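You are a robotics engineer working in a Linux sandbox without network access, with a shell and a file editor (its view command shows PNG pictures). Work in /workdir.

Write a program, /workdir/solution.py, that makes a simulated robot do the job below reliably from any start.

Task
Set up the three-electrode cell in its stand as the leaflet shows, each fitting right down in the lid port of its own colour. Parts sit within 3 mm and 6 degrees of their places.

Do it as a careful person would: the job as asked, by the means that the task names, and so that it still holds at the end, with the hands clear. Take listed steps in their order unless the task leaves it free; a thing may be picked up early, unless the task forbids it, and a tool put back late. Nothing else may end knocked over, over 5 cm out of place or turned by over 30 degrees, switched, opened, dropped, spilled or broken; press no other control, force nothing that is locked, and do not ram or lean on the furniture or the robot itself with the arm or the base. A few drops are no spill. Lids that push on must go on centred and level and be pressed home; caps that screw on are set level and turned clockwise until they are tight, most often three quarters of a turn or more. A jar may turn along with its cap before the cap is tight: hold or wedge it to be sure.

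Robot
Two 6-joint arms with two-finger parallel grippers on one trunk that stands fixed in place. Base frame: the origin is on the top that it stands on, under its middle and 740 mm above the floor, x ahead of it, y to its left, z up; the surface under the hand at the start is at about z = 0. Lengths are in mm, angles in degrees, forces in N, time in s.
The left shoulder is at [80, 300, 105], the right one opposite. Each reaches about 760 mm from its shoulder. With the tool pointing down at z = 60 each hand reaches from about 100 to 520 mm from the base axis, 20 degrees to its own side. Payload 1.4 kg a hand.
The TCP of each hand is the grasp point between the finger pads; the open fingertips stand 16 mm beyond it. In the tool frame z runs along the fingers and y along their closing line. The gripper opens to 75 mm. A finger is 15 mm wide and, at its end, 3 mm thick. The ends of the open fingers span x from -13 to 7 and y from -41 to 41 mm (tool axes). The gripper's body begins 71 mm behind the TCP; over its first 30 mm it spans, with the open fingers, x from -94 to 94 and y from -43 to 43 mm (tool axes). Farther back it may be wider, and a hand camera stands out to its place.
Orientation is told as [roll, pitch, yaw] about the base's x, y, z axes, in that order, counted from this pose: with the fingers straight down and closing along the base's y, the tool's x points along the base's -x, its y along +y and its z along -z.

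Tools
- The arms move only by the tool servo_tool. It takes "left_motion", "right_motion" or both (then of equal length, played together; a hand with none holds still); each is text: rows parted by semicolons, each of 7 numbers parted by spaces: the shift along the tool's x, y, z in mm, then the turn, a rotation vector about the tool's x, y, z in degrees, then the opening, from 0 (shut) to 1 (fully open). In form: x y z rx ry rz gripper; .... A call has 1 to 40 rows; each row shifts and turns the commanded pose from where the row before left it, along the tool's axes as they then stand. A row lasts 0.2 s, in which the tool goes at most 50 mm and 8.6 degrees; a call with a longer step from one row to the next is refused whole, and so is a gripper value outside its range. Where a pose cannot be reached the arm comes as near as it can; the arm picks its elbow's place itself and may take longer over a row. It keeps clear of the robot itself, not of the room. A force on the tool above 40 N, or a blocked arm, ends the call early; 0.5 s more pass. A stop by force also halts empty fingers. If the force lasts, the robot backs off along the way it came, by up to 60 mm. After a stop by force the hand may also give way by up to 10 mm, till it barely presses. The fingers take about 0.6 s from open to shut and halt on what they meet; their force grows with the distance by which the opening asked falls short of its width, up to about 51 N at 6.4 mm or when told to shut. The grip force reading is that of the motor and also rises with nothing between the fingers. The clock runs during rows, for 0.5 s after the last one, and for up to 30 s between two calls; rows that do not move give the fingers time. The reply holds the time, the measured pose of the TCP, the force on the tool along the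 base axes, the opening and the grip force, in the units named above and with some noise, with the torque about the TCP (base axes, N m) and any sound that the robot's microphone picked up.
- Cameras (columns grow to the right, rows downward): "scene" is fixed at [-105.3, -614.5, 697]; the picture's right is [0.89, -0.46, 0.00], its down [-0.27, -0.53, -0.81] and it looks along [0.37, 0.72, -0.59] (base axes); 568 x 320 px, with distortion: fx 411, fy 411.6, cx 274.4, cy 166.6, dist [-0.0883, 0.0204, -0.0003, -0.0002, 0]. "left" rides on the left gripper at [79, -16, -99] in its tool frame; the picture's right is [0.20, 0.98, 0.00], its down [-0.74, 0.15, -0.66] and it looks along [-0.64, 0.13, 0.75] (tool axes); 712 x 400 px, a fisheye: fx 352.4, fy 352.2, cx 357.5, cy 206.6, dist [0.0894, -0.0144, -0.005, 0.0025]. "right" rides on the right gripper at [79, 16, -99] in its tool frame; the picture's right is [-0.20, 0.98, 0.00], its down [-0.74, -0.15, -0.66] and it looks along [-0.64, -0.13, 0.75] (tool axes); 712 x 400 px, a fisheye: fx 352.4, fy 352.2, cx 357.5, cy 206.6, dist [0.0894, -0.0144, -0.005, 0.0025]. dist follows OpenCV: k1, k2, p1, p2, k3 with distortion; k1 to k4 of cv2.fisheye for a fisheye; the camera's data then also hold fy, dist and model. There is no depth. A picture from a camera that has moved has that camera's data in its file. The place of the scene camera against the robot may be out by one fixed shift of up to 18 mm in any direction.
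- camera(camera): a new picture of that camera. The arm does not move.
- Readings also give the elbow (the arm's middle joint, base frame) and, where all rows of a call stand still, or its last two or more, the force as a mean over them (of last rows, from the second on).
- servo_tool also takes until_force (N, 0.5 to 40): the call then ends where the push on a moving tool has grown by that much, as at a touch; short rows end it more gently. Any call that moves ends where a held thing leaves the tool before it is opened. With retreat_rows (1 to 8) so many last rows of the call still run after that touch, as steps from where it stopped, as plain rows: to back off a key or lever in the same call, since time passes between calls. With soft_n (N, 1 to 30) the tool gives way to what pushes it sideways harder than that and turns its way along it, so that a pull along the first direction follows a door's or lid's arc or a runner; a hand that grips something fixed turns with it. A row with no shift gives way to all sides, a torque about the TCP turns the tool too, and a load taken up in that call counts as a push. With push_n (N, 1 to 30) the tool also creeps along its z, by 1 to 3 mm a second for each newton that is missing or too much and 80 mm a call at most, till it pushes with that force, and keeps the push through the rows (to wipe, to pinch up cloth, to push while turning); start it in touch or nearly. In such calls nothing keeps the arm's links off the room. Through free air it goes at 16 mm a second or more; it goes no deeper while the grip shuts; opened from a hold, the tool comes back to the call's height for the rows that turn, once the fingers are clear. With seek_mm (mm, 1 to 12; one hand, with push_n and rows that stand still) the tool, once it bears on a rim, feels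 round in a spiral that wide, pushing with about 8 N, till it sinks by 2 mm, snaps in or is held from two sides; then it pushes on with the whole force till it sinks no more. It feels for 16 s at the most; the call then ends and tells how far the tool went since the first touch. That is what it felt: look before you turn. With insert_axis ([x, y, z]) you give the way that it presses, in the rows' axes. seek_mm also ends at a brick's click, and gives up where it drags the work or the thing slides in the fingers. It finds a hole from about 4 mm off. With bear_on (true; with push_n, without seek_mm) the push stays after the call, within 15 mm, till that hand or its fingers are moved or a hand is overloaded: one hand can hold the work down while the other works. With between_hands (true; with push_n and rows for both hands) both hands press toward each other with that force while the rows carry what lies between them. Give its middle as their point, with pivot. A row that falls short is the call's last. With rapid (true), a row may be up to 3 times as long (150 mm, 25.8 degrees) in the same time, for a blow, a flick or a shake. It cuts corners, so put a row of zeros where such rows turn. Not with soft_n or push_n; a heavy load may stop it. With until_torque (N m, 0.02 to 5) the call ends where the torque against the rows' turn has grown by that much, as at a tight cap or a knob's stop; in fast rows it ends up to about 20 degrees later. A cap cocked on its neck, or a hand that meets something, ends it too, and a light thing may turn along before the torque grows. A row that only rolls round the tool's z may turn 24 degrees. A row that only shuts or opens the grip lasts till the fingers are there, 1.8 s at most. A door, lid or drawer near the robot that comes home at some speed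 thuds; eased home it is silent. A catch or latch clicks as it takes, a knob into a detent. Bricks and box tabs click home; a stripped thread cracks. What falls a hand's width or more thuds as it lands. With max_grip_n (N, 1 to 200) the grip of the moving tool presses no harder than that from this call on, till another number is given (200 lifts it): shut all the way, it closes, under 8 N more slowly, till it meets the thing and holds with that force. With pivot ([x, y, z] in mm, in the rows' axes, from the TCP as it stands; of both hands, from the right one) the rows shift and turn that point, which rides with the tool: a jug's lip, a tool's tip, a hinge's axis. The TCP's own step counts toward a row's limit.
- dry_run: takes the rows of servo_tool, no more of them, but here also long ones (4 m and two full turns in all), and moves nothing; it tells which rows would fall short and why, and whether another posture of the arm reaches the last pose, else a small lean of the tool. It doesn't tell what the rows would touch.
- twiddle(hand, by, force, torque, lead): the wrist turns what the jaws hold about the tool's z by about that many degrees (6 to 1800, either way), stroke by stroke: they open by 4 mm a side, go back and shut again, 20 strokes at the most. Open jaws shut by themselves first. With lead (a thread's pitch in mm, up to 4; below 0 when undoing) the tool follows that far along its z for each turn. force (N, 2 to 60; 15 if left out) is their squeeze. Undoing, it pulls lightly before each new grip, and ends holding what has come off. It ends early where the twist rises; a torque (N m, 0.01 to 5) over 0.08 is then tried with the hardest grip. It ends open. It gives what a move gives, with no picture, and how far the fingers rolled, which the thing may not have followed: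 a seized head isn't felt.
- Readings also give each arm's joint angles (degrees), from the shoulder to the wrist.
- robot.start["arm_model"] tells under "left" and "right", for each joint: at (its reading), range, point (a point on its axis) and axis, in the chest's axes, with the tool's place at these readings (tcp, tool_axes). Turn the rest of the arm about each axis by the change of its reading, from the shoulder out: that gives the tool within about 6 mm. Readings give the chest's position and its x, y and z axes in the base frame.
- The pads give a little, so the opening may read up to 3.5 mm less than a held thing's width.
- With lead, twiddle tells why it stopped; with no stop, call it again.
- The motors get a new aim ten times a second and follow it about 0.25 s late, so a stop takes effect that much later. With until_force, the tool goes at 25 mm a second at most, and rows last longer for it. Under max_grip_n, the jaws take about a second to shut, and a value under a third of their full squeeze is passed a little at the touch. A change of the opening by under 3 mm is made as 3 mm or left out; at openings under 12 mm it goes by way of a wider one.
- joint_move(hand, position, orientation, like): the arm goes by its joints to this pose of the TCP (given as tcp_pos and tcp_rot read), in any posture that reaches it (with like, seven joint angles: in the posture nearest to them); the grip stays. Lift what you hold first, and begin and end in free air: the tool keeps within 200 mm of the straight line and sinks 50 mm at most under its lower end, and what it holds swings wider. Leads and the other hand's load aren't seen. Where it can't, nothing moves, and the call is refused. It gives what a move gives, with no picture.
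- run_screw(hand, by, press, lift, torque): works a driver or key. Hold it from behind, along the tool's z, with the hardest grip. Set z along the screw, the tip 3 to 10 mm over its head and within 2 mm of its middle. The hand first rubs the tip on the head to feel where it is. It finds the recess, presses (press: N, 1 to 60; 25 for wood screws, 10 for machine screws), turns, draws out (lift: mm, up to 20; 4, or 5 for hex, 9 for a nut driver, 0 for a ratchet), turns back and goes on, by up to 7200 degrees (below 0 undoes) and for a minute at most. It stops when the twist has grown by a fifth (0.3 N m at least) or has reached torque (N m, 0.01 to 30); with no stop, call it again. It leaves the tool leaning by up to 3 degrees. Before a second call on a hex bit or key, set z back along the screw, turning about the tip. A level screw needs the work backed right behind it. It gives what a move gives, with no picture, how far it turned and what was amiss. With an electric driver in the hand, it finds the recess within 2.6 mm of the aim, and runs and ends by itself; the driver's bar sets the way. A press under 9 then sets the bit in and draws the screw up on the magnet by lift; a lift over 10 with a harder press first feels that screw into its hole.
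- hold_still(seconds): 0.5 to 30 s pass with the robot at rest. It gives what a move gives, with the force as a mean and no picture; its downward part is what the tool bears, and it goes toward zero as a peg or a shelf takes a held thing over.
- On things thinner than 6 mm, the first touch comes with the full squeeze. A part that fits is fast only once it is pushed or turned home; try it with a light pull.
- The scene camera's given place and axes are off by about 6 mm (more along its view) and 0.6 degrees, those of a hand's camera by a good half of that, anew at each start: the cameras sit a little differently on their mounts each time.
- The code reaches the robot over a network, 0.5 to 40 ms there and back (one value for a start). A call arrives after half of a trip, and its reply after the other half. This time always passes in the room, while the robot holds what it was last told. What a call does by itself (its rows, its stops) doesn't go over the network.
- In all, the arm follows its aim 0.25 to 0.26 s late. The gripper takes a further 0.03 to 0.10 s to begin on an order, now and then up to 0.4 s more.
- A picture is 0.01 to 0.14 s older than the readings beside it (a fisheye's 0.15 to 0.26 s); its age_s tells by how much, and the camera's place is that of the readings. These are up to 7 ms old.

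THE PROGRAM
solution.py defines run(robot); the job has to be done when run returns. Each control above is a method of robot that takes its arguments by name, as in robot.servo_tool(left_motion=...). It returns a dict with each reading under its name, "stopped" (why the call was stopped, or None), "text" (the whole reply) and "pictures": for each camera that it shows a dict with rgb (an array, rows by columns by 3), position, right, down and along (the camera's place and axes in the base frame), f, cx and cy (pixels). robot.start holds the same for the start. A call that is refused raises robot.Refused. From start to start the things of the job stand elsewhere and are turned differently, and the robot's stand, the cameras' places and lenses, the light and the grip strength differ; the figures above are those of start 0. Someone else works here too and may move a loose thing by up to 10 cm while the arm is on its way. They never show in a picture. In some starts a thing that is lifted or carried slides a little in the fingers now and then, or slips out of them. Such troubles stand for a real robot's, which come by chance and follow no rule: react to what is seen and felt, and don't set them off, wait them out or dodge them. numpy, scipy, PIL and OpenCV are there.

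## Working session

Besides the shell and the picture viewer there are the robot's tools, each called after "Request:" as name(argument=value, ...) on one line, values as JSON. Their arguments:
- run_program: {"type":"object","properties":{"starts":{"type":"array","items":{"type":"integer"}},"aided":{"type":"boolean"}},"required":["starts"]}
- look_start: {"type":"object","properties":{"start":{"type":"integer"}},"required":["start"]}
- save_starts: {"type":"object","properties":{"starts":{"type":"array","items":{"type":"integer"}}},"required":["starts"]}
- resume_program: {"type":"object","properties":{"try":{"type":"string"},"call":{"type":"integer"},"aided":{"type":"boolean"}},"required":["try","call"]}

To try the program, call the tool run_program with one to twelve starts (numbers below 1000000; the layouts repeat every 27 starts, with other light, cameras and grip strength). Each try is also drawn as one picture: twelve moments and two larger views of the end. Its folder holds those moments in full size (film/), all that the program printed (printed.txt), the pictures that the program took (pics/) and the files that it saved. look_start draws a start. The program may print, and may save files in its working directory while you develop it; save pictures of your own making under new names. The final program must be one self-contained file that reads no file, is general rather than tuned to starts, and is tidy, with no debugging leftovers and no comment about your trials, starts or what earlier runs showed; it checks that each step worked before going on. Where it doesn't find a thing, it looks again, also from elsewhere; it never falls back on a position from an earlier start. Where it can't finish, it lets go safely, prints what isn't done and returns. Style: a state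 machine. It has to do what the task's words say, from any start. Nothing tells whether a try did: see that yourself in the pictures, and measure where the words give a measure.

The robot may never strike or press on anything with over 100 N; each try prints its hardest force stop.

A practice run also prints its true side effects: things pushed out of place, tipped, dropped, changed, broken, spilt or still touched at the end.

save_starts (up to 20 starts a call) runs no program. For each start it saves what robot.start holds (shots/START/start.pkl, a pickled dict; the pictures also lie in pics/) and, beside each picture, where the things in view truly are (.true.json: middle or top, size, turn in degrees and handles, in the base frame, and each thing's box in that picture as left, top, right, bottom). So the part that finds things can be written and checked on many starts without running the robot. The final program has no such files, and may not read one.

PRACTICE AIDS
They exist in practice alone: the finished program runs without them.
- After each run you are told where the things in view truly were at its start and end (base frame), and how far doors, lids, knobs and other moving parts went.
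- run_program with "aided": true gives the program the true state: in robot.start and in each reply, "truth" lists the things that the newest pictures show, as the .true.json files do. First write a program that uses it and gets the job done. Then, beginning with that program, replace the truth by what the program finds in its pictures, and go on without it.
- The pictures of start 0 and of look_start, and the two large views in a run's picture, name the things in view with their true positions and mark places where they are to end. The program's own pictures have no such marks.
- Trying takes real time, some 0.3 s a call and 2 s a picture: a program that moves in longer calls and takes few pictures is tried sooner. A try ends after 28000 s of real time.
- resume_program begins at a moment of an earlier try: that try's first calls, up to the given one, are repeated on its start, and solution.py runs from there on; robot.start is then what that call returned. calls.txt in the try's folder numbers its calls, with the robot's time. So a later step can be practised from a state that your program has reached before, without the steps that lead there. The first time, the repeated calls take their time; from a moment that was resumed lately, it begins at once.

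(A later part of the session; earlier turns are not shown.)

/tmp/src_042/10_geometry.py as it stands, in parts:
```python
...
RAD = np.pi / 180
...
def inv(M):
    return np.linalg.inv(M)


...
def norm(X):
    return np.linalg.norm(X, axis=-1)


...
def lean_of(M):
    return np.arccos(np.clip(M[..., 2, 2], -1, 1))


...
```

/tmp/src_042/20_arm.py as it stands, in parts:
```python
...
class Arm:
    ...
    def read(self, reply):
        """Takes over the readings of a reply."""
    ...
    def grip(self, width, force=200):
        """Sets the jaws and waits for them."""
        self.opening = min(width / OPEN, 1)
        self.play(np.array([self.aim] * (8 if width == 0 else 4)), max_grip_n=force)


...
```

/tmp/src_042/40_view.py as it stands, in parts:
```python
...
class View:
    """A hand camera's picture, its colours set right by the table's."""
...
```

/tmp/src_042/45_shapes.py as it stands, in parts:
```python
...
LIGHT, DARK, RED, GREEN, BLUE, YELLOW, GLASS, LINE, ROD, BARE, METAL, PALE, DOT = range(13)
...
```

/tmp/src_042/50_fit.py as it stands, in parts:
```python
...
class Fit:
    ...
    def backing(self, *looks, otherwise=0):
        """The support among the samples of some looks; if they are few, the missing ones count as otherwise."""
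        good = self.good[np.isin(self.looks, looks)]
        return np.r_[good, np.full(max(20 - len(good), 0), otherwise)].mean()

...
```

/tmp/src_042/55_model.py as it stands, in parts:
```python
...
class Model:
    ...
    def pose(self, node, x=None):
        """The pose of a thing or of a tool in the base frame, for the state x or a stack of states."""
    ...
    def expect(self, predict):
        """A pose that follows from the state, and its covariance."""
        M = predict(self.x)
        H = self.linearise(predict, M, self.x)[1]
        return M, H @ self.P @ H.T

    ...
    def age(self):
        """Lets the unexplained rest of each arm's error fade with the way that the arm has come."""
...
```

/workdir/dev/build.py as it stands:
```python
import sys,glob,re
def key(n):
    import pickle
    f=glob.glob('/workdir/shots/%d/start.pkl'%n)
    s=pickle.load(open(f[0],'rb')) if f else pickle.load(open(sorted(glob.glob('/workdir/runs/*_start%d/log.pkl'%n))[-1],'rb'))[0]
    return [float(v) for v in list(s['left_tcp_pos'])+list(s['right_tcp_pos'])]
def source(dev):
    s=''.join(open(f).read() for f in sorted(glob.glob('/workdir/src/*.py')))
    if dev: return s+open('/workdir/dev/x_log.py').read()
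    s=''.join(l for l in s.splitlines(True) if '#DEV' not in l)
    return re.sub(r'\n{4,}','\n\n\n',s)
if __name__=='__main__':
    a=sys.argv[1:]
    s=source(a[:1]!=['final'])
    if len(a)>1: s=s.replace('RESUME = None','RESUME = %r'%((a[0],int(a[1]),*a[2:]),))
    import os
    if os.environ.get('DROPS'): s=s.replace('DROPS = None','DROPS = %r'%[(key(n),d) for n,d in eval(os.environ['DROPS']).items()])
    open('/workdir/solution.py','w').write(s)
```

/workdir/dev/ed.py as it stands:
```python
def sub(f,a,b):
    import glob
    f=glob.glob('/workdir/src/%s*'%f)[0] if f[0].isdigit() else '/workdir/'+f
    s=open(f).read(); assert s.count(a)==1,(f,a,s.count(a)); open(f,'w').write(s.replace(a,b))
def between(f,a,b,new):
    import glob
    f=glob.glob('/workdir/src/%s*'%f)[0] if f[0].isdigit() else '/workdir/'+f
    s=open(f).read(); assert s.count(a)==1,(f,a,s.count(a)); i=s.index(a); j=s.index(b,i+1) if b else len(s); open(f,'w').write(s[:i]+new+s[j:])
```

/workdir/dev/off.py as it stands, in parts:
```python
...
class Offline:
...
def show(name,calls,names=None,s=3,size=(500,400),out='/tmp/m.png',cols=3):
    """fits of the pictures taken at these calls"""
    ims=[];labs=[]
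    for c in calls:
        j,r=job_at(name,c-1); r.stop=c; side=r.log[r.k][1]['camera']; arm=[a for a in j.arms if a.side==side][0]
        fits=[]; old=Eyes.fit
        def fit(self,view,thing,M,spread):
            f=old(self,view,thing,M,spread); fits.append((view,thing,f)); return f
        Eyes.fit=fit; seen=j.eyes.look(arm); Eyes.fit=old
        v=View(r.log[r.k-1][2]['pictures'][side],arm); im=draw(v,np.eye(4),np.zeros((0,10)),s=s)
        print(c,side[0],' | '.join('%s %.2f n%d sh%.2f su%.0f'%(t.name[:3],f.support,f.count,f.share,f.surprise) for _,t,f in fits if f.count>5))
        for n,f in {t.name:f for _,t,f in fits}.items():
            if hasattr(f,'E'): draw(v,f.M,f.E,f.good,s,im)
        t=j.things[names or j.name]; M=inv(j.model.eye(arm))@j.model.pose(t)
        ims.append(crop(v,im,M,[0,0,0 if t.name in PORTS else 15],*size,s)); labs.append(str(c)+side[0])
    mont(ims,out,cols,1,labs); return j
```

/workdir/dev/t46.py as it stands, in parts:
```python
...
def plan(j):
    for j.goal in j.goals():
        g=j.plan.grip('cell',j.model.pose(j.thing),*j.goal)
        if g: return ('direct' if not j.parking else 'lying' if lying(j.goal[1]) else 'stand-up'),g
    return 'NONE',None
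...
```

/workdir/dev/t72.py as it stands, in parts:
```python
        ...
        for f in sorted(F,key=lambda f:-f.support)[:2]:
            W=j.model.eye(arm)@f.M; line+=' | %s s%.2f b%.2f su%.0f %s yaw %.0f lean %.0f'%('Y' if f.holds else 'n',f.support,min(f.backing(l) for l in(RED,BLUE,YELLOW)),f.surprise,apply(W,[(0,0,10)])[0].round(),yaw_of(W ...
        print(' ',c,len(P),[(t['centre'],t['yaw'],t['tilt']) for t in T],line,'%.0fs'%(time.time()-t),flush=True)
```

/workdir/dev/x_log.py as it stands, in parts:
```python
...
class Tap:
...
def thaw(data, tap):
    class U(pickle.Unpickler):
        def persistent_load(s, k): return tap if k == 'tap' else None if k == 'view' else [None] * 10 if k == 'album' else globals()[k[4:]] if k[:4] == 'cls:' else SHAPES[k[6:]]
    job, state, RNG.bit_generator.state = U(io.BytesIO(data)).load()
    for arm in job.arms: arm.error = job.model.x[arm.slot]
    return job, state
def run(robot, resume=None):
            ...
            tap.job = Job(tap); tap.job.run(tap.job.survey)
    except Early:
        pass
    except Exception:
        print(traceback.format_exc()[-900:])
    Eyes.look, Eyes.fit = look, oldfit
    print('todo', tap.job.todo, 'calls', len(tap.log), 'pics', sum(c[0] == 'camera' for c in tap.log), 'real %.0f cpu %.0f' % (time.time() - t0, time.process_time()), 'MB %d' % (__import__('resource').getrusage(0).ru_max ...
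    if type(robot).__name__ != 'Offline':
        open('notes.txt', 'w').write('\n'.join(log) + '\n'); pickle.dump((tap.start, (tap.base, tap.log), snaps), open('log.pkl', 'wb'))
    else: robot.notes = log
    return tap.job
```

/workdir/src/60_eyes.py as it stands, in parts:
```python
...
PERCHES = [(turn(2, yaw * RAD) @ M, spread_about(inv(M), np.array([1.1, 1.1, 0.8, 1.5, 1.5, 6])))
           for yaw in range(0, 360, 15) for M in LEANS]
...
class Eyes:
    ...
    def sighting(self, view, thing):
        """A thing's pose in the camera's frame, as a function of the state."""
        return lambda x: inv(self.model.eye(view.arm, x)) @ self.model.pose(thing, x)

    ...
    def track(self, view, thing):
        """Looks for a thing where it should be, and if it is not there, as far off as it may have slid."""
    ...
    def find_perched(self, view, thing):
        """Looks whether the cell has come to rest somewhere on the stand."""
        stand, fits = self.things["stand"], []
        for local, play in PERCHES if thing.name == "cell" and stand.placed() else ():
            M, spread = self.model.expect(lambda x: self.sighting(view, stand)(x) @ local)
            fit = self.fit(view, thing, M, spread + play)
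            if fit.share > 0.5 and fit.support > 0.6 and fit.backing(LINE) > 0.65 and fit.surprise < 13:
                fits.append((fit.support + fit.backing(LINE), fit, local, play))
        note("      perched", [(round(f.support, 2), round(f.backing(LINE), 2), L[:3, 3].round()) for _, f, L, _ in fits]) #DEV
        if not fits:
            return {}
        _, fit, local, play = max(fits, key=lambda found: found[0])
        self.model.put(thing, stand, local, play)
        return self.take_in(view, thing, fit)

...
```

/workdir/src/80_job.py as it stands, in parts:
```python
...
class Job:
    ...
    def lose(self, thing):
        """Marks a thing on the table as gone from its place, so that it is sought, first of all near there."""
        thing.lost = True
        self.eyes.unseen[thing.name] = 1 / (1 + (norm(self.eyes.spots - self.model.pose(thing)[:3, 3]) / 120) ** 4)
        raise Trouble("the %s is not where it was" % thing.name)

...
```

View /tmp/m.png

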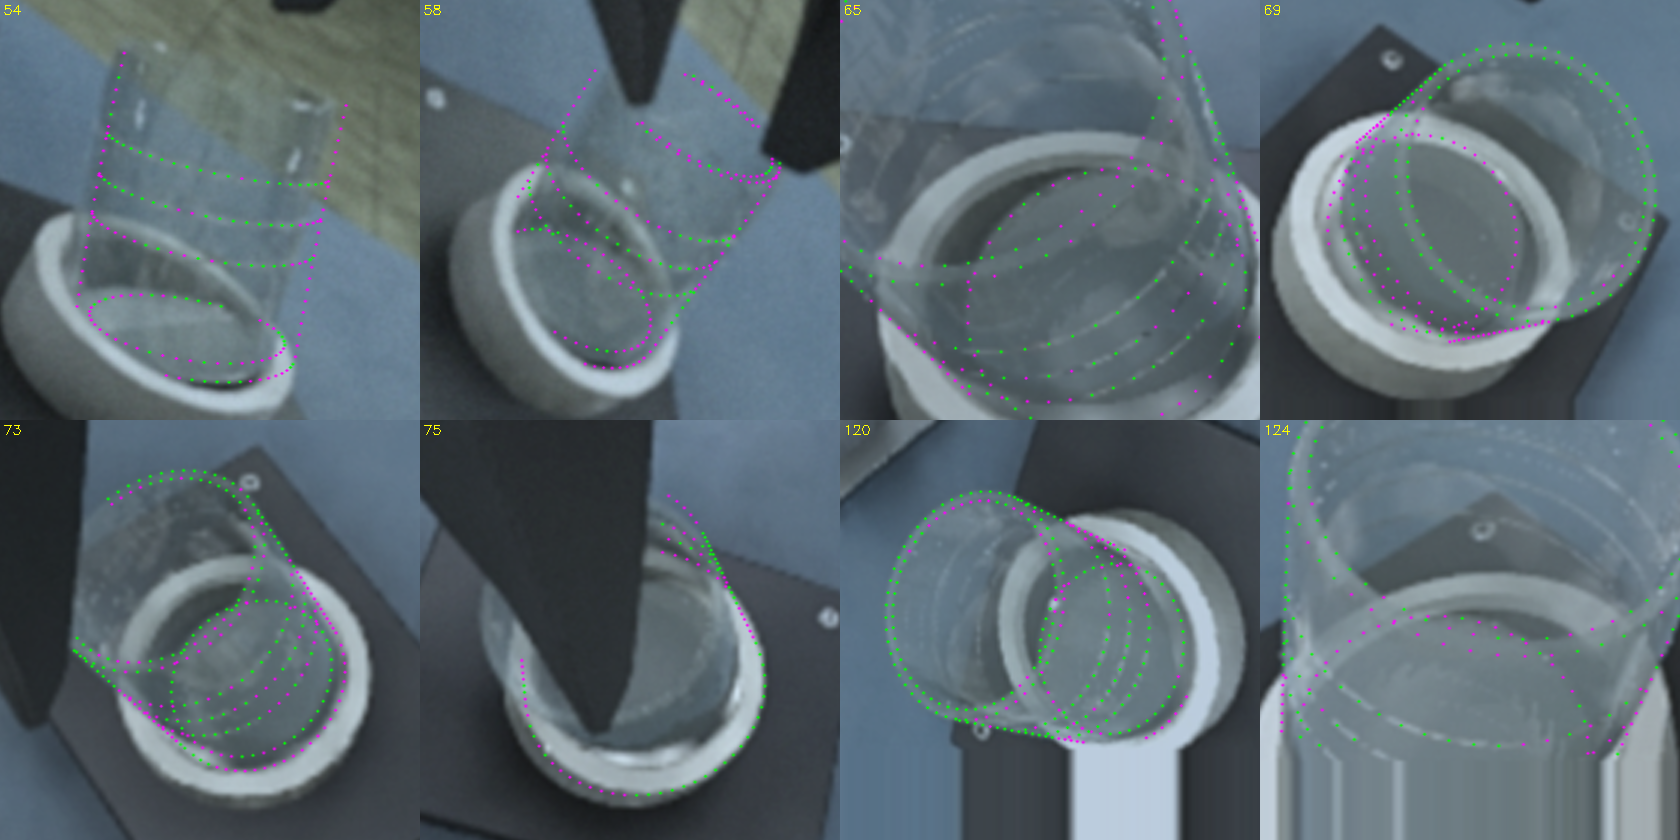

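```bash
cd /workdir; sed -n 1,160p src/70_plan.py; grep -n "def lying" -A4 src/*.py
```

```text
# ---------------------------------------------------------------- choosing grips and viewpoints

class Part:
    """How a part is handled: what it goes into, where, and how deep; its grips, best first, each as a height on its
    axis and that point's x and z in the tool frame, and those for when it lies on its side; its width there, the jaws'
    openings for taking it and for letting go, their force, and the tilt of the hand that suits it."""

    def __init__(self, parent, seat, depth, grips, side_grips, width, openings, force, tilt):
        self.parent, self.seat, self.depth, self.grips, self.side_grips = parent, shift(seat), depth, grips, side_grips
        self.width, self.openings, self.force, self.tilt = width, openings, force, tilt


def fitting_part(name):
    top = HEAD_TOP[name]
    grips, opening = ([(10, 1, 11)], 22) if name == "black" else ([(top - 9, -1, 10), (top - 7, 4, 13)], 19)
    side_grips = [(top - 4, x, 12.5) for x in (0.5, -3, 4)]
    return Part("lid", (*PORTS[name], LID_TOP), SHAFT[name], grips, side_grips, 12, (26, opening), 40, 20)


PARTS = dict(cell=Part("stand", (0, 0, 15.2), 19.8, [(46, -1, 0)], [(46, -1, 0), (35, -1, 10), (58, -1, 10)],
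                       57, (OPEN, OPEN), 25, 22),
             lid=Part("cell", (0, 0, 59.9), 9.4, [(14.5, -1, 10)], [], 59, (OPEN, OPEN), 35, 20),
             **{name: fitting_part(name) for name in PORTS})
BACK_OFF = 60  # How far a hand stands back from the lid before and after it is passed on.


def stand_off(name):
    """How far the open hand must rise from its grip to be well clear of the part."""
    return SHAPES[name].blocks[-1][-1] - PARTS[name].grips[0][0] + 38


def tip_of(name):
    """The middle of the end of a part that goes in first, in the part's frame."""
    return np.array([0, 0, -SHAFT.get(name, 0)], float)


def balls_of(name):
    """A part as balls (x, y, z, radius) in its own frame."""
    if name in PORTS:
        top = HEAD_TOP[name]
        return np.array([(0, 0, z, 3) for z in np.arange(3 - SHAFT[name], top + 6, 6)]
                        + [(0, 0, z, 6) for z in (6, top - 6)], float)
    _, _, _, r, top = SHAPES[name].blocks[0]
    points = np.vstack([circle(r - 6, z, 10) for z in np.linspace(6, top - 6, 3 if top > 30 else 2)])
    return np.c_[points, np.full(len(points), 6)]


class Planner:
    """Works out free postures and ways from the model."""

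    def __init__(self, robot, model, eyes):
        self.robot, self.model, self.eyes, self.things = robot, model, eyes, model.things
        self.areas, self.tried = [], []
        self.free = np.vstack([np.c_[arm.balls(arm.true_frames(arm.q), self.body(arm))] for arm in model.arms])

    def open_up(self, a, b):
        """Lets the hands go low between two places."""
        (x, y), way = (a[:2] + b[:2]) / 2, b[:2] - a[:2]
        self.areas = [(x, y, np.arctan2(way[1], way[0]), norm(way) / 2, 0, 190, 999)]

    def body(self, arm, width=None, load=None):
        """The balls that ride with an arm's tool, with those of the thing it holds or of a load (name, pose)."""
        balls = [arm.hand_balls(arm.width if width is None else width)]
        held = [(n, inv(arm.hand()) @ self.model.pose(self.things[n])) for n in self.model.children(arm)]
        for name, M in held if load is None else load:
            b = balls_of(name)
            balls.append(np.c_[apply(M, b[:, :3]), b[:, 3]])
        return np.vstack(balls)

    def walls(self):
        """Where the wall behind the leaflet may run at worst, as lines (normal x, normal y, distance): it faces about
        the leaflet's way, and it leaves room for the leaflet and for the arms as they stood at first."""
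        if self.things["leaflet"].lost:
            return np.array([[1, 0, 700.0]])
        W = self.model.pose(self.things["leaflet"])
        angles = np.clip(yaw_of(W) / RAD + np.linspace(65, 115, 5), -45, 45) * RAD
        normals = np.c_[np.cos(angles), np.sin(angles)]
        free = np.vstack([self.free, np.c_[apply(W, [(-230, 194, 0), (230, 194, 0)]), [0, 0]]])
        return np.c_[normals, (free[:, :2] @ normals.T + free[:, 3:]).max(0) + 30]

    def room(self, arm, body=None, others=None, but=None, floor=None):
        """The room around an arm, with the other arm in the given postures, without the thing but, and with the
        things of the floor apart."""
        blocks = self.model.blocks([t for t in self.things.values() if t is not but and t not in (floor or [])])
        if self.things["leaflet"].local is None:
            blocks.append((740, 0, 0, 300, 900, 0, 300))
        balls = [np.c_[arm.other.balls(arm.other.true_frames(q), self.body(arm.other))]
                 for q in ([arm.other.q] if others is None else others)]
        return Room(arm, blocks, self.walls(), np.vstack([np.zeros((0, 4))] + balls),
                    self.body(arm) if body is None else body, self.areas,
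                    floor and self.model.blocks(filter(None, floor)))

    def rate(self, arm, name, hands, in_hand, under, opening):
        """How good each of the hand's poses is for taking a part out of its place or putting it there, and how far
        above it the part is clear."""
        part, thing = PARTS[name], self.things[name]
        rises = max(part.depth + RUN_UP + 8, stand_off(name)) + np.arange(0, 100, 20)
        poses = shift(np.outer(np.r_[0, rises[0] / 2, rises], UP)) @ hands[:, None]
        merit, rise = np.full(len(hands), -np.inf), np.zeros(len(hands))
        ok = arm.spare(arm.ik(poses[:, :3])).min(1) > -3
        q = arm.solve(poses[ok])
        spare = np.minimum.accumulate(arm.spare(q), 1)[:, 2:]
        ok[ok], q, spare = spare[:, 0] > 2, q[spare[:, 0] > 2], spare[spare[:, 0] > 2]
        if ok.any():
            empty = self.room(arm, self.body(arm, opening, []), [], thing, [under])
            laden = self.room(arm, self.body(arm, part.width, [(name, in_hand)]), [], thing)
            clear = np.where(spare > 2, laden.clearance(q[:, 2:].reshape(-1, 6)).reshape(len(q), -1), -99)
            top = np.arange(len(q)), np.argmax(np.minimum(clear, 22), 1)
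            gap = np.min([empty.clearance(q[:, 0]), empty.clearance(q[:, 1]),
                          np.minimum.accumulate(clear, 1)[top] + 3], 0)
            ease = 0.3 * np.minimum(spare[top], 12) - np.abs(q[:, 0, 4:]) @ [0.04, 0.02] / RAD
            ease -= 0.02 * np.maximum(norm(hands[ok, :3, 3] - arm.base) - 420, 0)
            if under is thing.parent:
                points = apply(hands[ok] @ in_hand, circle(part.width / 2, part.grips[0][0] - 4, 4)).reshape(-1, 3)
                eyes = np.repeat((hands[ok] @ arm.mount)[:, :3, 3] + stand_off(name) * UP, 4, 0)
                ease -= 12 * (1 - self.eyes.unhidden(eyes, points, thing).reshape(-1, 4).mean(1))
            roomy = 1.5 * np.minimum(gap, 10) + 0.6 * np.minimum(clear[top], 22)
            merit[ok] = np.where(gap > 1.5, roomy + ease, -np.inf)
            rise[ok] = rises[top[1]]
        return merit, rise

    def grip(self, name, W, under, local):
        """For taking a part from the pose W to a seat on the thing under: the best arm, the part's pose in its hand,
        the height of the grip, and how far to lift it; or None. It shuns poses of the hand that were tried before."""
        if name == "lid" and lying(W):
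            return self.overturned_grip(W)
        part, thing, best = PARTS[name], self.things[name], (-np.inf,)
        seat, yaws = self.model.pose(under) @ local, turn(2, np.arange(0, 360, 7.5) * RAD)
        self.open_up(W[:3, 3], seat[:3, 3])
        options = [(0.15 * abs(tilt - part.tilt) + 4 * k, tilt, *grip)
                   for tilt in range(-4, 61, 8) for k, grip in enumerate(part.grips)]
        if lying(W):
            tilts = range(round(lean_of(W) / RAD) - 54, 109, 6)
            options = [(0.1 * tilt + 2 * (side < 0) + 3 * k, side * tilt, *grip)
                       for tilt in tilts for side in (1, -1) for k, grip in enumerate(part.side_grips)]
        for cost, tilt, height, x, z in sorted(options):
            for arm in self.model.arms:
                if best[0] > 58 - cost:
                    break
                holds = shift([x, 0, z]) @ inv(yaws @ hand_pose([0, 0, height], 0, tilt * RAD))
                put, _ = self.rate(arm, name, seat @ inv(holds), holds[0], under, part.openings[1])
                if put.max() + 32 - cost > best[0]:
                    hands = W @ inv(holds)
                    take, rise = self.rate(arm, name, hands, holds[0], thing.parent, part.openings[0])
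                    merit = take + (put if name == "lid" and under else put.max()) - cost
                    merit -= sum(8 * np.maximum(1 - norm(unsmall(inv(T) @ hands)[:, 3:]), 0) for T in self.tried)
                    k = np.argmax(merit)
                    best = max(best, (merit[k], arm, holds[k], height, rise[k]), key=lambda option: option[0])
        return best[1:] or None

    def overturned_grip(self, W):
        """A grip for just picking up the lid when it lies upside down: that of an upright lid with its rim there."""
        flip = shift(26 * UP) @ turn(0, np.pi)
        grip = None if lying(W @ flip) else self.grip("lid", W @ flip, None, W @ flip)
        return grip and (grip[0], grip[1] @ flip, flip[2, 3] - grip[2], grip[3])

    def handover(self, giver, n=6000):
        """For passing the lid on with the hands face to face, the jaws crossed and the taker's camera looking down: the
src/10_geometry.py:103:def lying(M):
src/10_geometry.py-104-    return lean_of(M) > 45 * RAD
src/10_geometry.py-105-
src/10_geometry.py-106-
src/10_geometry.py-107-def hand_pose(p, yaw, tilt):
```

```bash
cd /workdir/dev; cat > t89.py <<'E'
from off import *
import re
globals()['note']=lambda *w:None
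n_done=0; T0=time.time()
for f in sorted(glob.glob('/workdir/runs/03[2-8]*/log.pkl'))[::2]:
    run=f.split('/')[-2]; L=open(f.replace('log.pkl','notes.txt')).read().split('\n'); calls=[]
    for l in L:
        if '-- align' in l or '-- lower' in l: break
        m=re.match(r'(\d+)\s+look \w.*sta\+',l)
        if m: calls.append(int(m.group(1)))
    r=Offline(run,0)
    if r.base: continue
    cand=[]
    for c in calls[2:]:
        k=[k for k,s in enumerate(r.snaps) if s[0]<c][-1]
        if k==0: continue
        j,_=thaw(r.snaps[k][2],Tap(r)); j.eyes.label=0.
        if j.things['stand'].lost: continue
        for i in range(r.snaps[k][0],c):
            n,kw,rep=r.log[i]
            if n!='camera':
                for a in j.arms: a.read(rep)
            elif i==c-1:
                arm=[a for a in j.arms if a.side==kw['camera']][0]; j.model.age(); v=View(rep['pictures'][arm.side],arm)
                j.eyes.track(v,j.things['stand'])
        if r.snaps[k][1]=='carry' and arm is j.arm: continue
        cand.append((norm(j.eyes.sighting(v,j.things['stand'])(j.model.x)[:3,3]),c,j,v))
    for d,c,j,v in sorted(cand,key=lambda t:t[0])[:2]:
        st,t=j.things['stand'],j.things['cell']; out=[]
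        for L,play in PERCHES:
            M,S=j.model.expect(lambda x:j.eyes.sighting(v,st)(x)@L); f=j.eyes.fit(v,t,M,S+play)
            if hasattr(f,'E') and f.share>.5 and f.surprise<13: out.append((f.support,f.backing(LINE),f.count,f.share,L[2,3],lean_of(L)/RAD))
        big=[o for o in out if o[2]>150]
        print(run,c,r.snaps[[k for k,s in enumerate(r.snaps) if s[0]<c][-1]][1],round(d),'any',out and np.round(max(out),2),'big',big and np.round(max(big),2),flush=True)
    if time.time()-T0>500: break
E
timeout 575 python3 t89.py 2>&1 | tr -s ' '
```

```text
032_start11 14 approach 312 any [ 0.3 0.32 81. 0.85 38.71 58.5 ] big [ 0.26 0.4 184. 0.85 27.32 21. ]
032_start11 21 carry 317 any [ 0.4 0.45 85. 0.82 36.18 53.5 ] big [ 0.32 0.28 185. 0.8 15. 0. ]
032_start2 39 approach 278 any [ 0.22 0. 32. 0.68 36.18 53.5 ] big [ 0.17 0.21 203. 0.68 35. 0. ]
032_start2 35 approach 281 any [ 0.3 0. 101. 0.91 36.18 53.5 ] big [ 0.14 0.4 189. 0.94 35. 0. ]
032_start25 23 retrieve 238 any [ 0.28 0.39 98. 1. 36.18 53.5 ] big [ 0.17 0.28 162. 0.77 35. 0. ]
032_start25 38 carry 373 any [ 0.38 0.42 49. 1. 28.81 27. ] big [ 0.31 0.27 179. 0.85 35. 0. ]
032_start8 21 carry 389 any [ 0.27 0. 87. 1. 38.71 58.5 ] big [ 0.26 0.29 164. 0.76 35. 0. ]
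033_start0 18 retrieve 266 any [ 0.52 0. 66. 0.53 36.18 53.5 ] big []
033_start0 22 choose 315 any [ 0.38 0. 206. 1. 27.32 21. ] big [ 0.38 0. 206. 1. 27.32 21. ]
033_start13 34 choose 322 any [ 0.66 0.52 101. 0.98 38.71 58.5 ] big [ 0.32 0. 206. 0.99 28.81 27. ]
033_start13 24 choose 325 any [ 0.66 0.76 88. 0.81 38.71 58.5 ] big [ 0.6 0. 153. 0.73 35. 0. ]
033_start18 41 carry 181 any [ 0.04 0. 160. 0.84 15. 0. ] big [ 0.04 0. 160. 0.84 15. 0. ]
033_start18 28 choose 316 any [ 0.3 0.32 87. 0.73 38.71 58.5 ] big [ 0.28 0. 157. 0.78 22.43 9. ]
033_start21 35 approach 265 any [ 0.3 0. 39. 0.67 36.18 53.5 ] big [ 0.16 0.15 168. 0.66 35. 0. ]
033_start21 42 carry 298 any [ 0.29 0.4 178. 0.81 35. 0. ] big [ 0.29 0.4 178. 0.81 35. 0. ]
033_start24 14 approach 249 any [ 0.05 0.03 231. 1. 15. 0. ] big [ 0.05 0.03 231. 1. 15. 0. ]
033_start24 30 approach 280 any [ 0.11 0.23 43. 0.51 38.71 58.5 ] big [ 0.09 0.12 173. 0.83 15. 0. ]
033_start5 87 choose 257 any [ 0.45 0. 121. 0.55 35. 0. ] big [ 0.19 0. 210. 0.77 15. 0. ]
033_start5 22 retrieve 270 any [ 0.72 0.97 96. 0.99 36.18 53.5 ] big [ 0.25 0.33 195. 0.9 25.19 15. ]
036_start0 18 retrieve 259 any [ 0.29 0.11 89. 1. 36.18 53.5 ] big [ 0.17 0.13 211. 0.91 35. 0. ]
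036_start0 22 choose 351 any [ 0.25 0.2 74. 0.62 38.71 58.5 ] big [ 0.07 0. 199. 0.99 15. 0. ]
036_start13 23 approach 217 any [ 0.72 0.81 77. 0.91 38.71 58.5 ] big [ 0.36 0.4 182. 0.69 27.32 21. ]
036_start13 30 carry 337 any [ 0.37 0.45 211. 0.81 35. 0. ] big [ 0.37 0.45 211. 0.81 35. 0. ]
036_start2 26 approach 312 any [ 0.12 0.09 191. 0.74 15. 0. ] big [ 0.12 0.09 191. 0.74 15. 0. ]
036_start2 24 choose 317 any [ 0.35 0. 209. 1. 35. 0. ] big [ 0.35 0. 209. 1. 35. 0. ]
036_start25 34 approach 196 any [ 0.47 0. 63. 0.61 36.18 53.5 ] big [ 0.3 0.38 172. 0.82 22.43 9. ]
036_start25 38 retrieve 232 any [ 0.83 0.85 100. 0.98 36.18 53.5 ] big [ 0.26 0. 200. 0.76 28.81 27. ]
036_start4073 21 carry 312 any [ 0.36 0.44 71. 0.81 38.71 58.5 ] big [ 0.31 0.38 183. 0.81 35. 0. ]
036_start7 26 approach 224 any [ 0.18 0.13 135. 0.57 35. 0. ] big [ 0.16 0.19 152. 0.52 35. 0. ]
036_start7 34 retrieve 244 any [ 0.37 0.29 102. 1. 38.71 58.5 ] big [ 0.31 0.33 174. 0.89 25.19 15. ]
037_start1 34 retrieve 304 any [ 0.7 0.7 72. 0.72 38.71 58.5 ] big [ 0.26 0.43 186. 0.86 35. 0. ]
037_start1 51 carry 343 any [ 0.31 0.3 178. 0.75 25.19 15. ] big [ 0.31 0.3 178. 0.75 25.19 15. ]
037_start2 22 approach 240 any [ 0.41 0.33 88. 0.9 36.18 53.5 ] big [ 0.25 0. 192. 0.97 25.19 15. ]
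037_start2 31 carry 319 any [ 0.38 0.43 67. 0.7 38.71 58.5 ] big [ 0.26 0.29 155. 0.75 27.32 21. ]
037_start22 22 retrieve 208 any [ 0.82 0.85 197. 0.86 15. 0. ] big [ 0.82 0.85 197. 0.86 15. 0. ]
037_start22 35 carry 366 any [ 0.44 0. 94. 0.8 38.71 58.5 ] big [ 0.39 0.53 173. 0.78 35. 0. ]
037_start25 22 retrieve 230 any [ 0.81 0.92 84. 0.88 38.71 58.5 ] big [ 0.29 0.35 164. 0.81 28.81 27. ]
037_start25 33 carry 351 any [ 0.34 0.18 169. 0.77 35. 0. ] big [ 0.34 0.18 169. 0.77 35. 0. ]
037_start28 37 carry 348 any [ 0.32 0.18 222. 0.89 35. 0. ] big [ 0.32 0.18 222. 0.89 35. 0. ]
037_start30 17 carry 326 any [ 0.43 0. 51. 1. 38.71 58.5 ] big [ 0.25 0.22 172. 0.8 22.43 9. ]
038_start1 29 carry 372 any [ 0.35 0.35 171. 0.81 35. 0. ] big [ 0.35 0.35 171. 0.81 35. 0. ]
038_start22 23 carry 364 any [ 0.45 0.46 63. 0.98 28.81 27. ] big [ 0.34 0.41 199. 0.82 35. 0. ]
038_start26 19 carry 373 any [ 0.33 0.39 125. 0.55 35. 0. ] big [ 0.22 0.29 154. 0.69 22.43 9. ]
038_start30 17 carry 307 any [ 0.34 0.41 43. 0.98 28.81 27. ] big [ 0.27 0.4 186. 0.82 15. 0. ]
```

```bash
cd /workdir/dev; python3 - <<'E'
from ed import *
sub('60','''            if fit.share > 0.5 and fit.support > 0.6 and fit.backing(LINE) > 0.65 and fit.surprise < 13:
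''','''            whole = fit.share > 0.8 and fit.count > 150 and fit.support > 0.5
            if fit.surprise < 13 and (whole or fit.share > 0.5 and fit.support > 0.6 and fit.backing(LINE) > 0.65):
''')
sub('70','''            ease -= 0.02 * np.maximum(norm(hands[ok, :3, 3] - arm.base) - 420, 0)
''','''            ease -= 0.02 * np.maximum(norm(hands[ok, :3, 3] - arm.base) - 420, 0)
            ease -= 100 * np.maximum(np.abs(hands[ok, 2, 1]) - 0.06, 0)  # Only level jaws pass a part from above.
''')
E
cat > t90.py <<'E'
from off import *
globals()['note']=lambda *w:None
# grips at every choose of the runs with fallen parts: slant of the jaws before and now
for f in sorted(glob.glob('/workdir/runs/0[34]*/log.pkl')):
    run=f.split('/')[-2]
    if run<'033': continue
    if 'not where it was' not in open(f.replace('log.pkl','notes.txt')).read(): continue
    r=Offline(run,0)
    for c,s,d in r.snaps:
        if s!='approach': continue
        try: j,_=thaw(d,Tap(r))
        except Exception as e: break
        W=j.model.pose(j.thing)
        if lean_of(W)<4*RAD or lean_of(W)>176*RAD: continue
        old=(W@inv(j.hold))[2,1]; j.plan.tried=[]
        g=j.plan.grip(j.name,W,*j.goal)
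        print(run,c,j.name,'lean %.0f'%(lean_of(W)/RAD),'slant %.2f'%old,'->',g and '%.2f %s tilt %.0f'%((W@inv(g[1]))[2,1],g[0].side,180-lean_of(g[1])/RAD),flush=True)
E
timeout 570 python3 t90.py 2>&1 | tail -40
```

```text
Traceback (most recent call last):
  File "/workdir/dev/t90.py", line 16, in <module>
    g=j.plan.grip(j.name,W,*j.goal)
  File "/workdir/src/70_plan.py", line 144, in grip
    put, _ = self.rate(arm, name, seat @ inv(holds), holds[0], under, part.openings[1])
             ~~~~~~~~~^^^^^^^^^^^^^^^^^^^^^^^^^^^^^^^^^^^^^^^^^^^^^^^^^^^^^^^^^^^^^^^^^
  File "/workdir/src/70_plan.py", line 107, in rate
    empty = self.room(arm, self.body(arm, opening, []), [], thing, [under])
  File "/workdir/src/70_plan.py", line 91, in room
    return Room(arm, blocks, self.walls(), np.vstack([np.zeros((0, 4))] + balls),
                             ~~~~~~~~~~^^
  File "/workdir/src/70_plan.py", line 80, in walls
    free = np.vstack([self.free, np.c_[apply(W, [(-230, 194, 0), (230, 194, 0)]), [0, 0]]])
                      ^^^^^^^^^
AttributeError: 'Planner' object has no attribute 'free'
```

```bash
cd /workdir/dev; sed -i "s/old=(W@inv(j.hold))\[2,1\]; j.plan.tried=\[\]/old=(W@inv(j.hold))[2,1]; j.plan.tried=[]; j.plan.__dict__.setdefault('free',np.array([[400,300,100,50.],[400,-300,100,50]]))/" t90.py; timeout 570 python3 t90.py 2>&1 | tail -40
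```

```text
033_start18 30 cell lean 91 slant 0.26 -> -0.00 right tilt 91
033_start18 45 cell lean 91 slant 0.13 -> 0.00 right tilt 43
033_start2 22 cell lean 91 slant -0.26 -> -0.00 left tilt 85
033_start2 35 cell lean 91 slant 0.13 -> -0.00 right tilt 61
033_start24 28 cell lean 90 slant -0.26 -> -0.00 right tilt 96
033_start24 41 cell lean 90 slant -0.13 -> -0.00 right tilt 60
036_start2 24 cell lean 91 slant -0.26 -> -0.00 left tilt 103
036_start2 39 cell lean 91 slant -0.00 -> -0.00 left tilt 61
036_start2 46 cell lean 90 slant 0.38 -> -0.00 left tilt 60
036_start25 30 cell lean 57 slant 0.09 -> -0.02 right tilt 3
036_start9 38 cell lean 91 slant -0.13 -> -0.13 left tilt 55
037_start1 38 cell lean 59 slant 0.31 -> 0.02 left tilt 41
037_start26 84 cell lean 61 slant 0.45 -> 0.01 left tilt 7
038_start3 56 lid lean 5 slant -0.02 -> -0.02 left tilt 20
038_start3 73 lid lean 6 slant 0.03 -> -0.01 left tilt 20
038_start30 53 lid lean 20 slant 0.24 -> 0.04 left tilt 12
046_start3 120 cell lean 21 slant 0.35 -> -0.06 left tilt 20
046_start3 138 cell lean 21 slant -0.36 -> -0.06 left tilt 20
046_start3 158 cell lean 52 slant -0.47 -> 0.02 left tilt 10
```

```bash
cd /workdir; DROPS="{3:[('end','cell',0)]}" python3 dev/build.py 045_start3 52 && python3 -m py_compile solution.py && echo built
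```

```text
built
```

Request:
resume_program(try="045_start3", call=52, aided=true)

```text
start 3: the program ran to its end; ended at 223 s after 52 calls; force stops 0; side effects: none; picture: runs/047_start3/film.png
truly, at the start (base frame, mm): cell stand middle [285.0, 345.0, 18.0], turned 163.0 degrees; glass cell middle [410.0, 265.0, 35.0], turned -128.0 degrees; cell lid middle [456.0, 440.0, 10.0], turned -57.0 degrees; reference electrode middle [127.0, 142.0, 80.0], turned -142.0 degrees; working electrode middle [190.0, 191.0, 87.0], turned -142.0 degrees; cap middle [283.0, -368.0, 129.0], turned -125.0 degrees; lab bottle middle [283.0, -368.0, 68.0], turned -125.0 degrees; leaflet middle [563.0, 140.0, 133.0], turned -131.0 degrees; electrode holder middle [159.0, 166.0, 39.0], turned -142.0 degrees; conical flask middle [198.0, -453.0, 73.0], turned -135.0 degrees
truly, at the end (base frame, mm): cell stand middle [285.0, 345.0, 18.0], turned 163.0 degrees; glass cell middle [284.0, 345.0, 50.0], turned -126.0 degrees; cell lid middle [456.0, 440.0, 10.0], turned -57.0 degrees; port stopper middle [159.0, 166.0, 77.0], turned -142.0 degrees; gas tube middle [96.0, 117.0, 66.0], turned -142.0 degrees; counter electrode middle [222.0, 216.0, 73.0], turned -142.0 degrees; reference electrode middle [127.0, 142.0, 80.0], turned -142.0 degrees; working electrode middle [190.0, 191.0, 87.0], turned -142.0 degrees; electrode holder middle [159.0, 166.0, 39.0], turned -142.0 degrees; leaflet middle [563.0, 140.0, 133.0], turned -131.0 degrees
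Setback: the cell does not sit right.
Setback: the stand is not where it was.
todo ['lid', 'black', 'yellow', 'red', 'blue', 'green'] calls 52 pics 22 real 187 cpu 28 MB 673 {'cam': 42, 'ser': 117}
```

```bash
cd /workdir; grep -v "truth\|found \[\]" runs/047_start3/notes.txt | cut -c1-150 | sed 's/np.float64//g' | head -70
```

```text
52 -- check cell
53    look l lid+ cel-
54    look r sta+ cel-
56    look r sta+ gre+ red+ rac+ cel-
58    look r sta+ gre+ red+ rac+ cel-
58 Setback: the cell does not sit right.
58 -- recover cell
60 -- choose cell
60 left tilt 20 rise 62
60 -- approach cell
63    look l lid+
65    look l sta+ lid+ cel-
65 -- retrieve cell
69    look l sta+ lid+ cel-
69       perched [((0.51), (0.31), array([-2., -1., 25.])), ((0.52), (0.24), array([-2., -1., 25.])), (np.floa
69 -- choose cell
69 left tilt 20 rise 62
69 -- approach cell
71    look l lid+
73    look l lid+ cel-
73 Setback: the stand is not where it was.
73 -- recover cell
75 -- choose cell
77    look r sta+ gre+ blu+ red+ yel+ rac+ cel-
77 left tilt 4 rise 62
77 -- approach cell
79    look l sta+ lid+ cel+
81    look l lid+ cel+
81 -- grasp cell
82 grip miss [0.3 0.2 1. ]
83 width 56.6 23.9
83 -- lift cell
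84 -- carry cell
86       fit cell 0.49 n158 su4 [0.2 0.3 0.1 1.  0.3 0.1]
86    look l sta+ lid+ cel+
88       fit cell 0.52 n194 su1 [-0.2  0.2  0.  -0.  -0.   0. ]
88    look r sta+ gre+ blu+ red+ bla+ yel+ rac+ cel+
88 -- align cell
90       fit cell 0.52 n182 su1 [-0.5 -0.  -0.   0.   0.2 -0. ]
90    look r sta+ gre+ blu+ red+ bla+ yel+ rac+ cel+
91       fit cell 0.46 n157 su1 [ 0.   0.1 -0.2  0.1 -0.   0.1]
91    look l sta+ cel+
91 offset [-0.53  0.42 26.27] [0.13 0.14 0.19] lean 0.4
93    stroke [-0.24 -0.5  23.26] lean 0.4
94       fit cell 0.43 n179 su1 [-0.2  0.3 -0.1  0.   0.1  0. ]
94       fit cell 0.51 n179 su1 [-2.   0.  -0.9 -0.1  1.4 -0.2]
94       fit cell 0.51 n157 su15 [-2.7 -0.2 13.4 -0.   1.5 -0.2]
94       fit cell 0.29 n114 su2 [-5.6  1.   2.8  0.7  4.5  0. ]
94       fit cell 0.50 n183 su5 [ 7.4 -1.2 -0.5 -1.6 -9.8  0.1]
94       fit cell 0.19 n180 su13 [  3.5  -0.4 -12.2  -0.2  -1.   -0. ]
94    look r sta+ gre+ blu+ red+ bla+ yel+ rac+ cel-
94 offset [-0.21 -0.48 23.34] lean 0.4
94 -- enter cell
96 entered [ 0.28 -0.44 13.72] [-0.5  0.1 -1.7]
97       fit cell 0.51 n145 su0 [-0.2  0.  -1.3  0.   0.2 -0. ]
97    look r sta+ gre+ blu+ red+ bla+ yel+ rac+ cel+
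97 seen [ 0.18 -0.48 12.51] lean 0.4
97 -- lower cell
98 down [ 0.55  0.08 -0.86] [-1.7 -0.8 -2.2]
99       fit cell 0.36 n106 su1 [-0.2  0.4 -0.2  0.  -0.1 -0. ]
99       fit cell 0.39 n106 su0 [-0.4  0.2 -0.6  0.  -0.3 -0.1]
99       fit cell 0.25 n103 su6 [ 3.9 -0.7  7.5 -0.7 -6.2 -0. ]
99       fit cell 0.37 n97 su16 [-8.4  1.3 -9.1  1.6 13.6  0. ]
99       fit cell 0.21 n110 su21 [ 17.7  -2.8   4.5  -1.6 -13.1   0. ]
99       fit cell 0.38 n95 su5 [-9.2  1.2  1.   1.5 10.6 -0.1]
99    look r sta+ gre+ blu+ red+ bla+ yel+ rac+ cel-
100       fit cell 0.49 n117 su2 [-0.4  0.1  0.6  0.1  0.  -0. ]
100    look l sta+ cel+
100 seen [ 0.1  -0.03 -0.17] lean 0.1 lid 140.7 [-136.5 -141.6]
100 -- release cell
```

```bash
cd /workdir; python3 dev/build.py && python3 -m py_compile solution.py && echo built; grep -n "^RESUME\|^DROPS" solution.py; rm -rf /tmp/src_048; cp -r src /tmp/src_048; python3 -c "print([(n,n%27) for n in (6021,6022,6023,6024,6026,6027,6029,6032,6036,6040,6043,6047)])"; df -h /workdir | tail -1
```

```text
built
2315:RESUME = None
2316:DROPS = None
[(6021, 0), (6022, 1), (6023, 2), (6024, 3), (6026, 5), (6027, 6), (6029, 8), (6032, 11), (6036, 15), (6040, 19), (6043, 22), (6047, 26)]
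/dev/vda        252G   26G   56G  32% /
```

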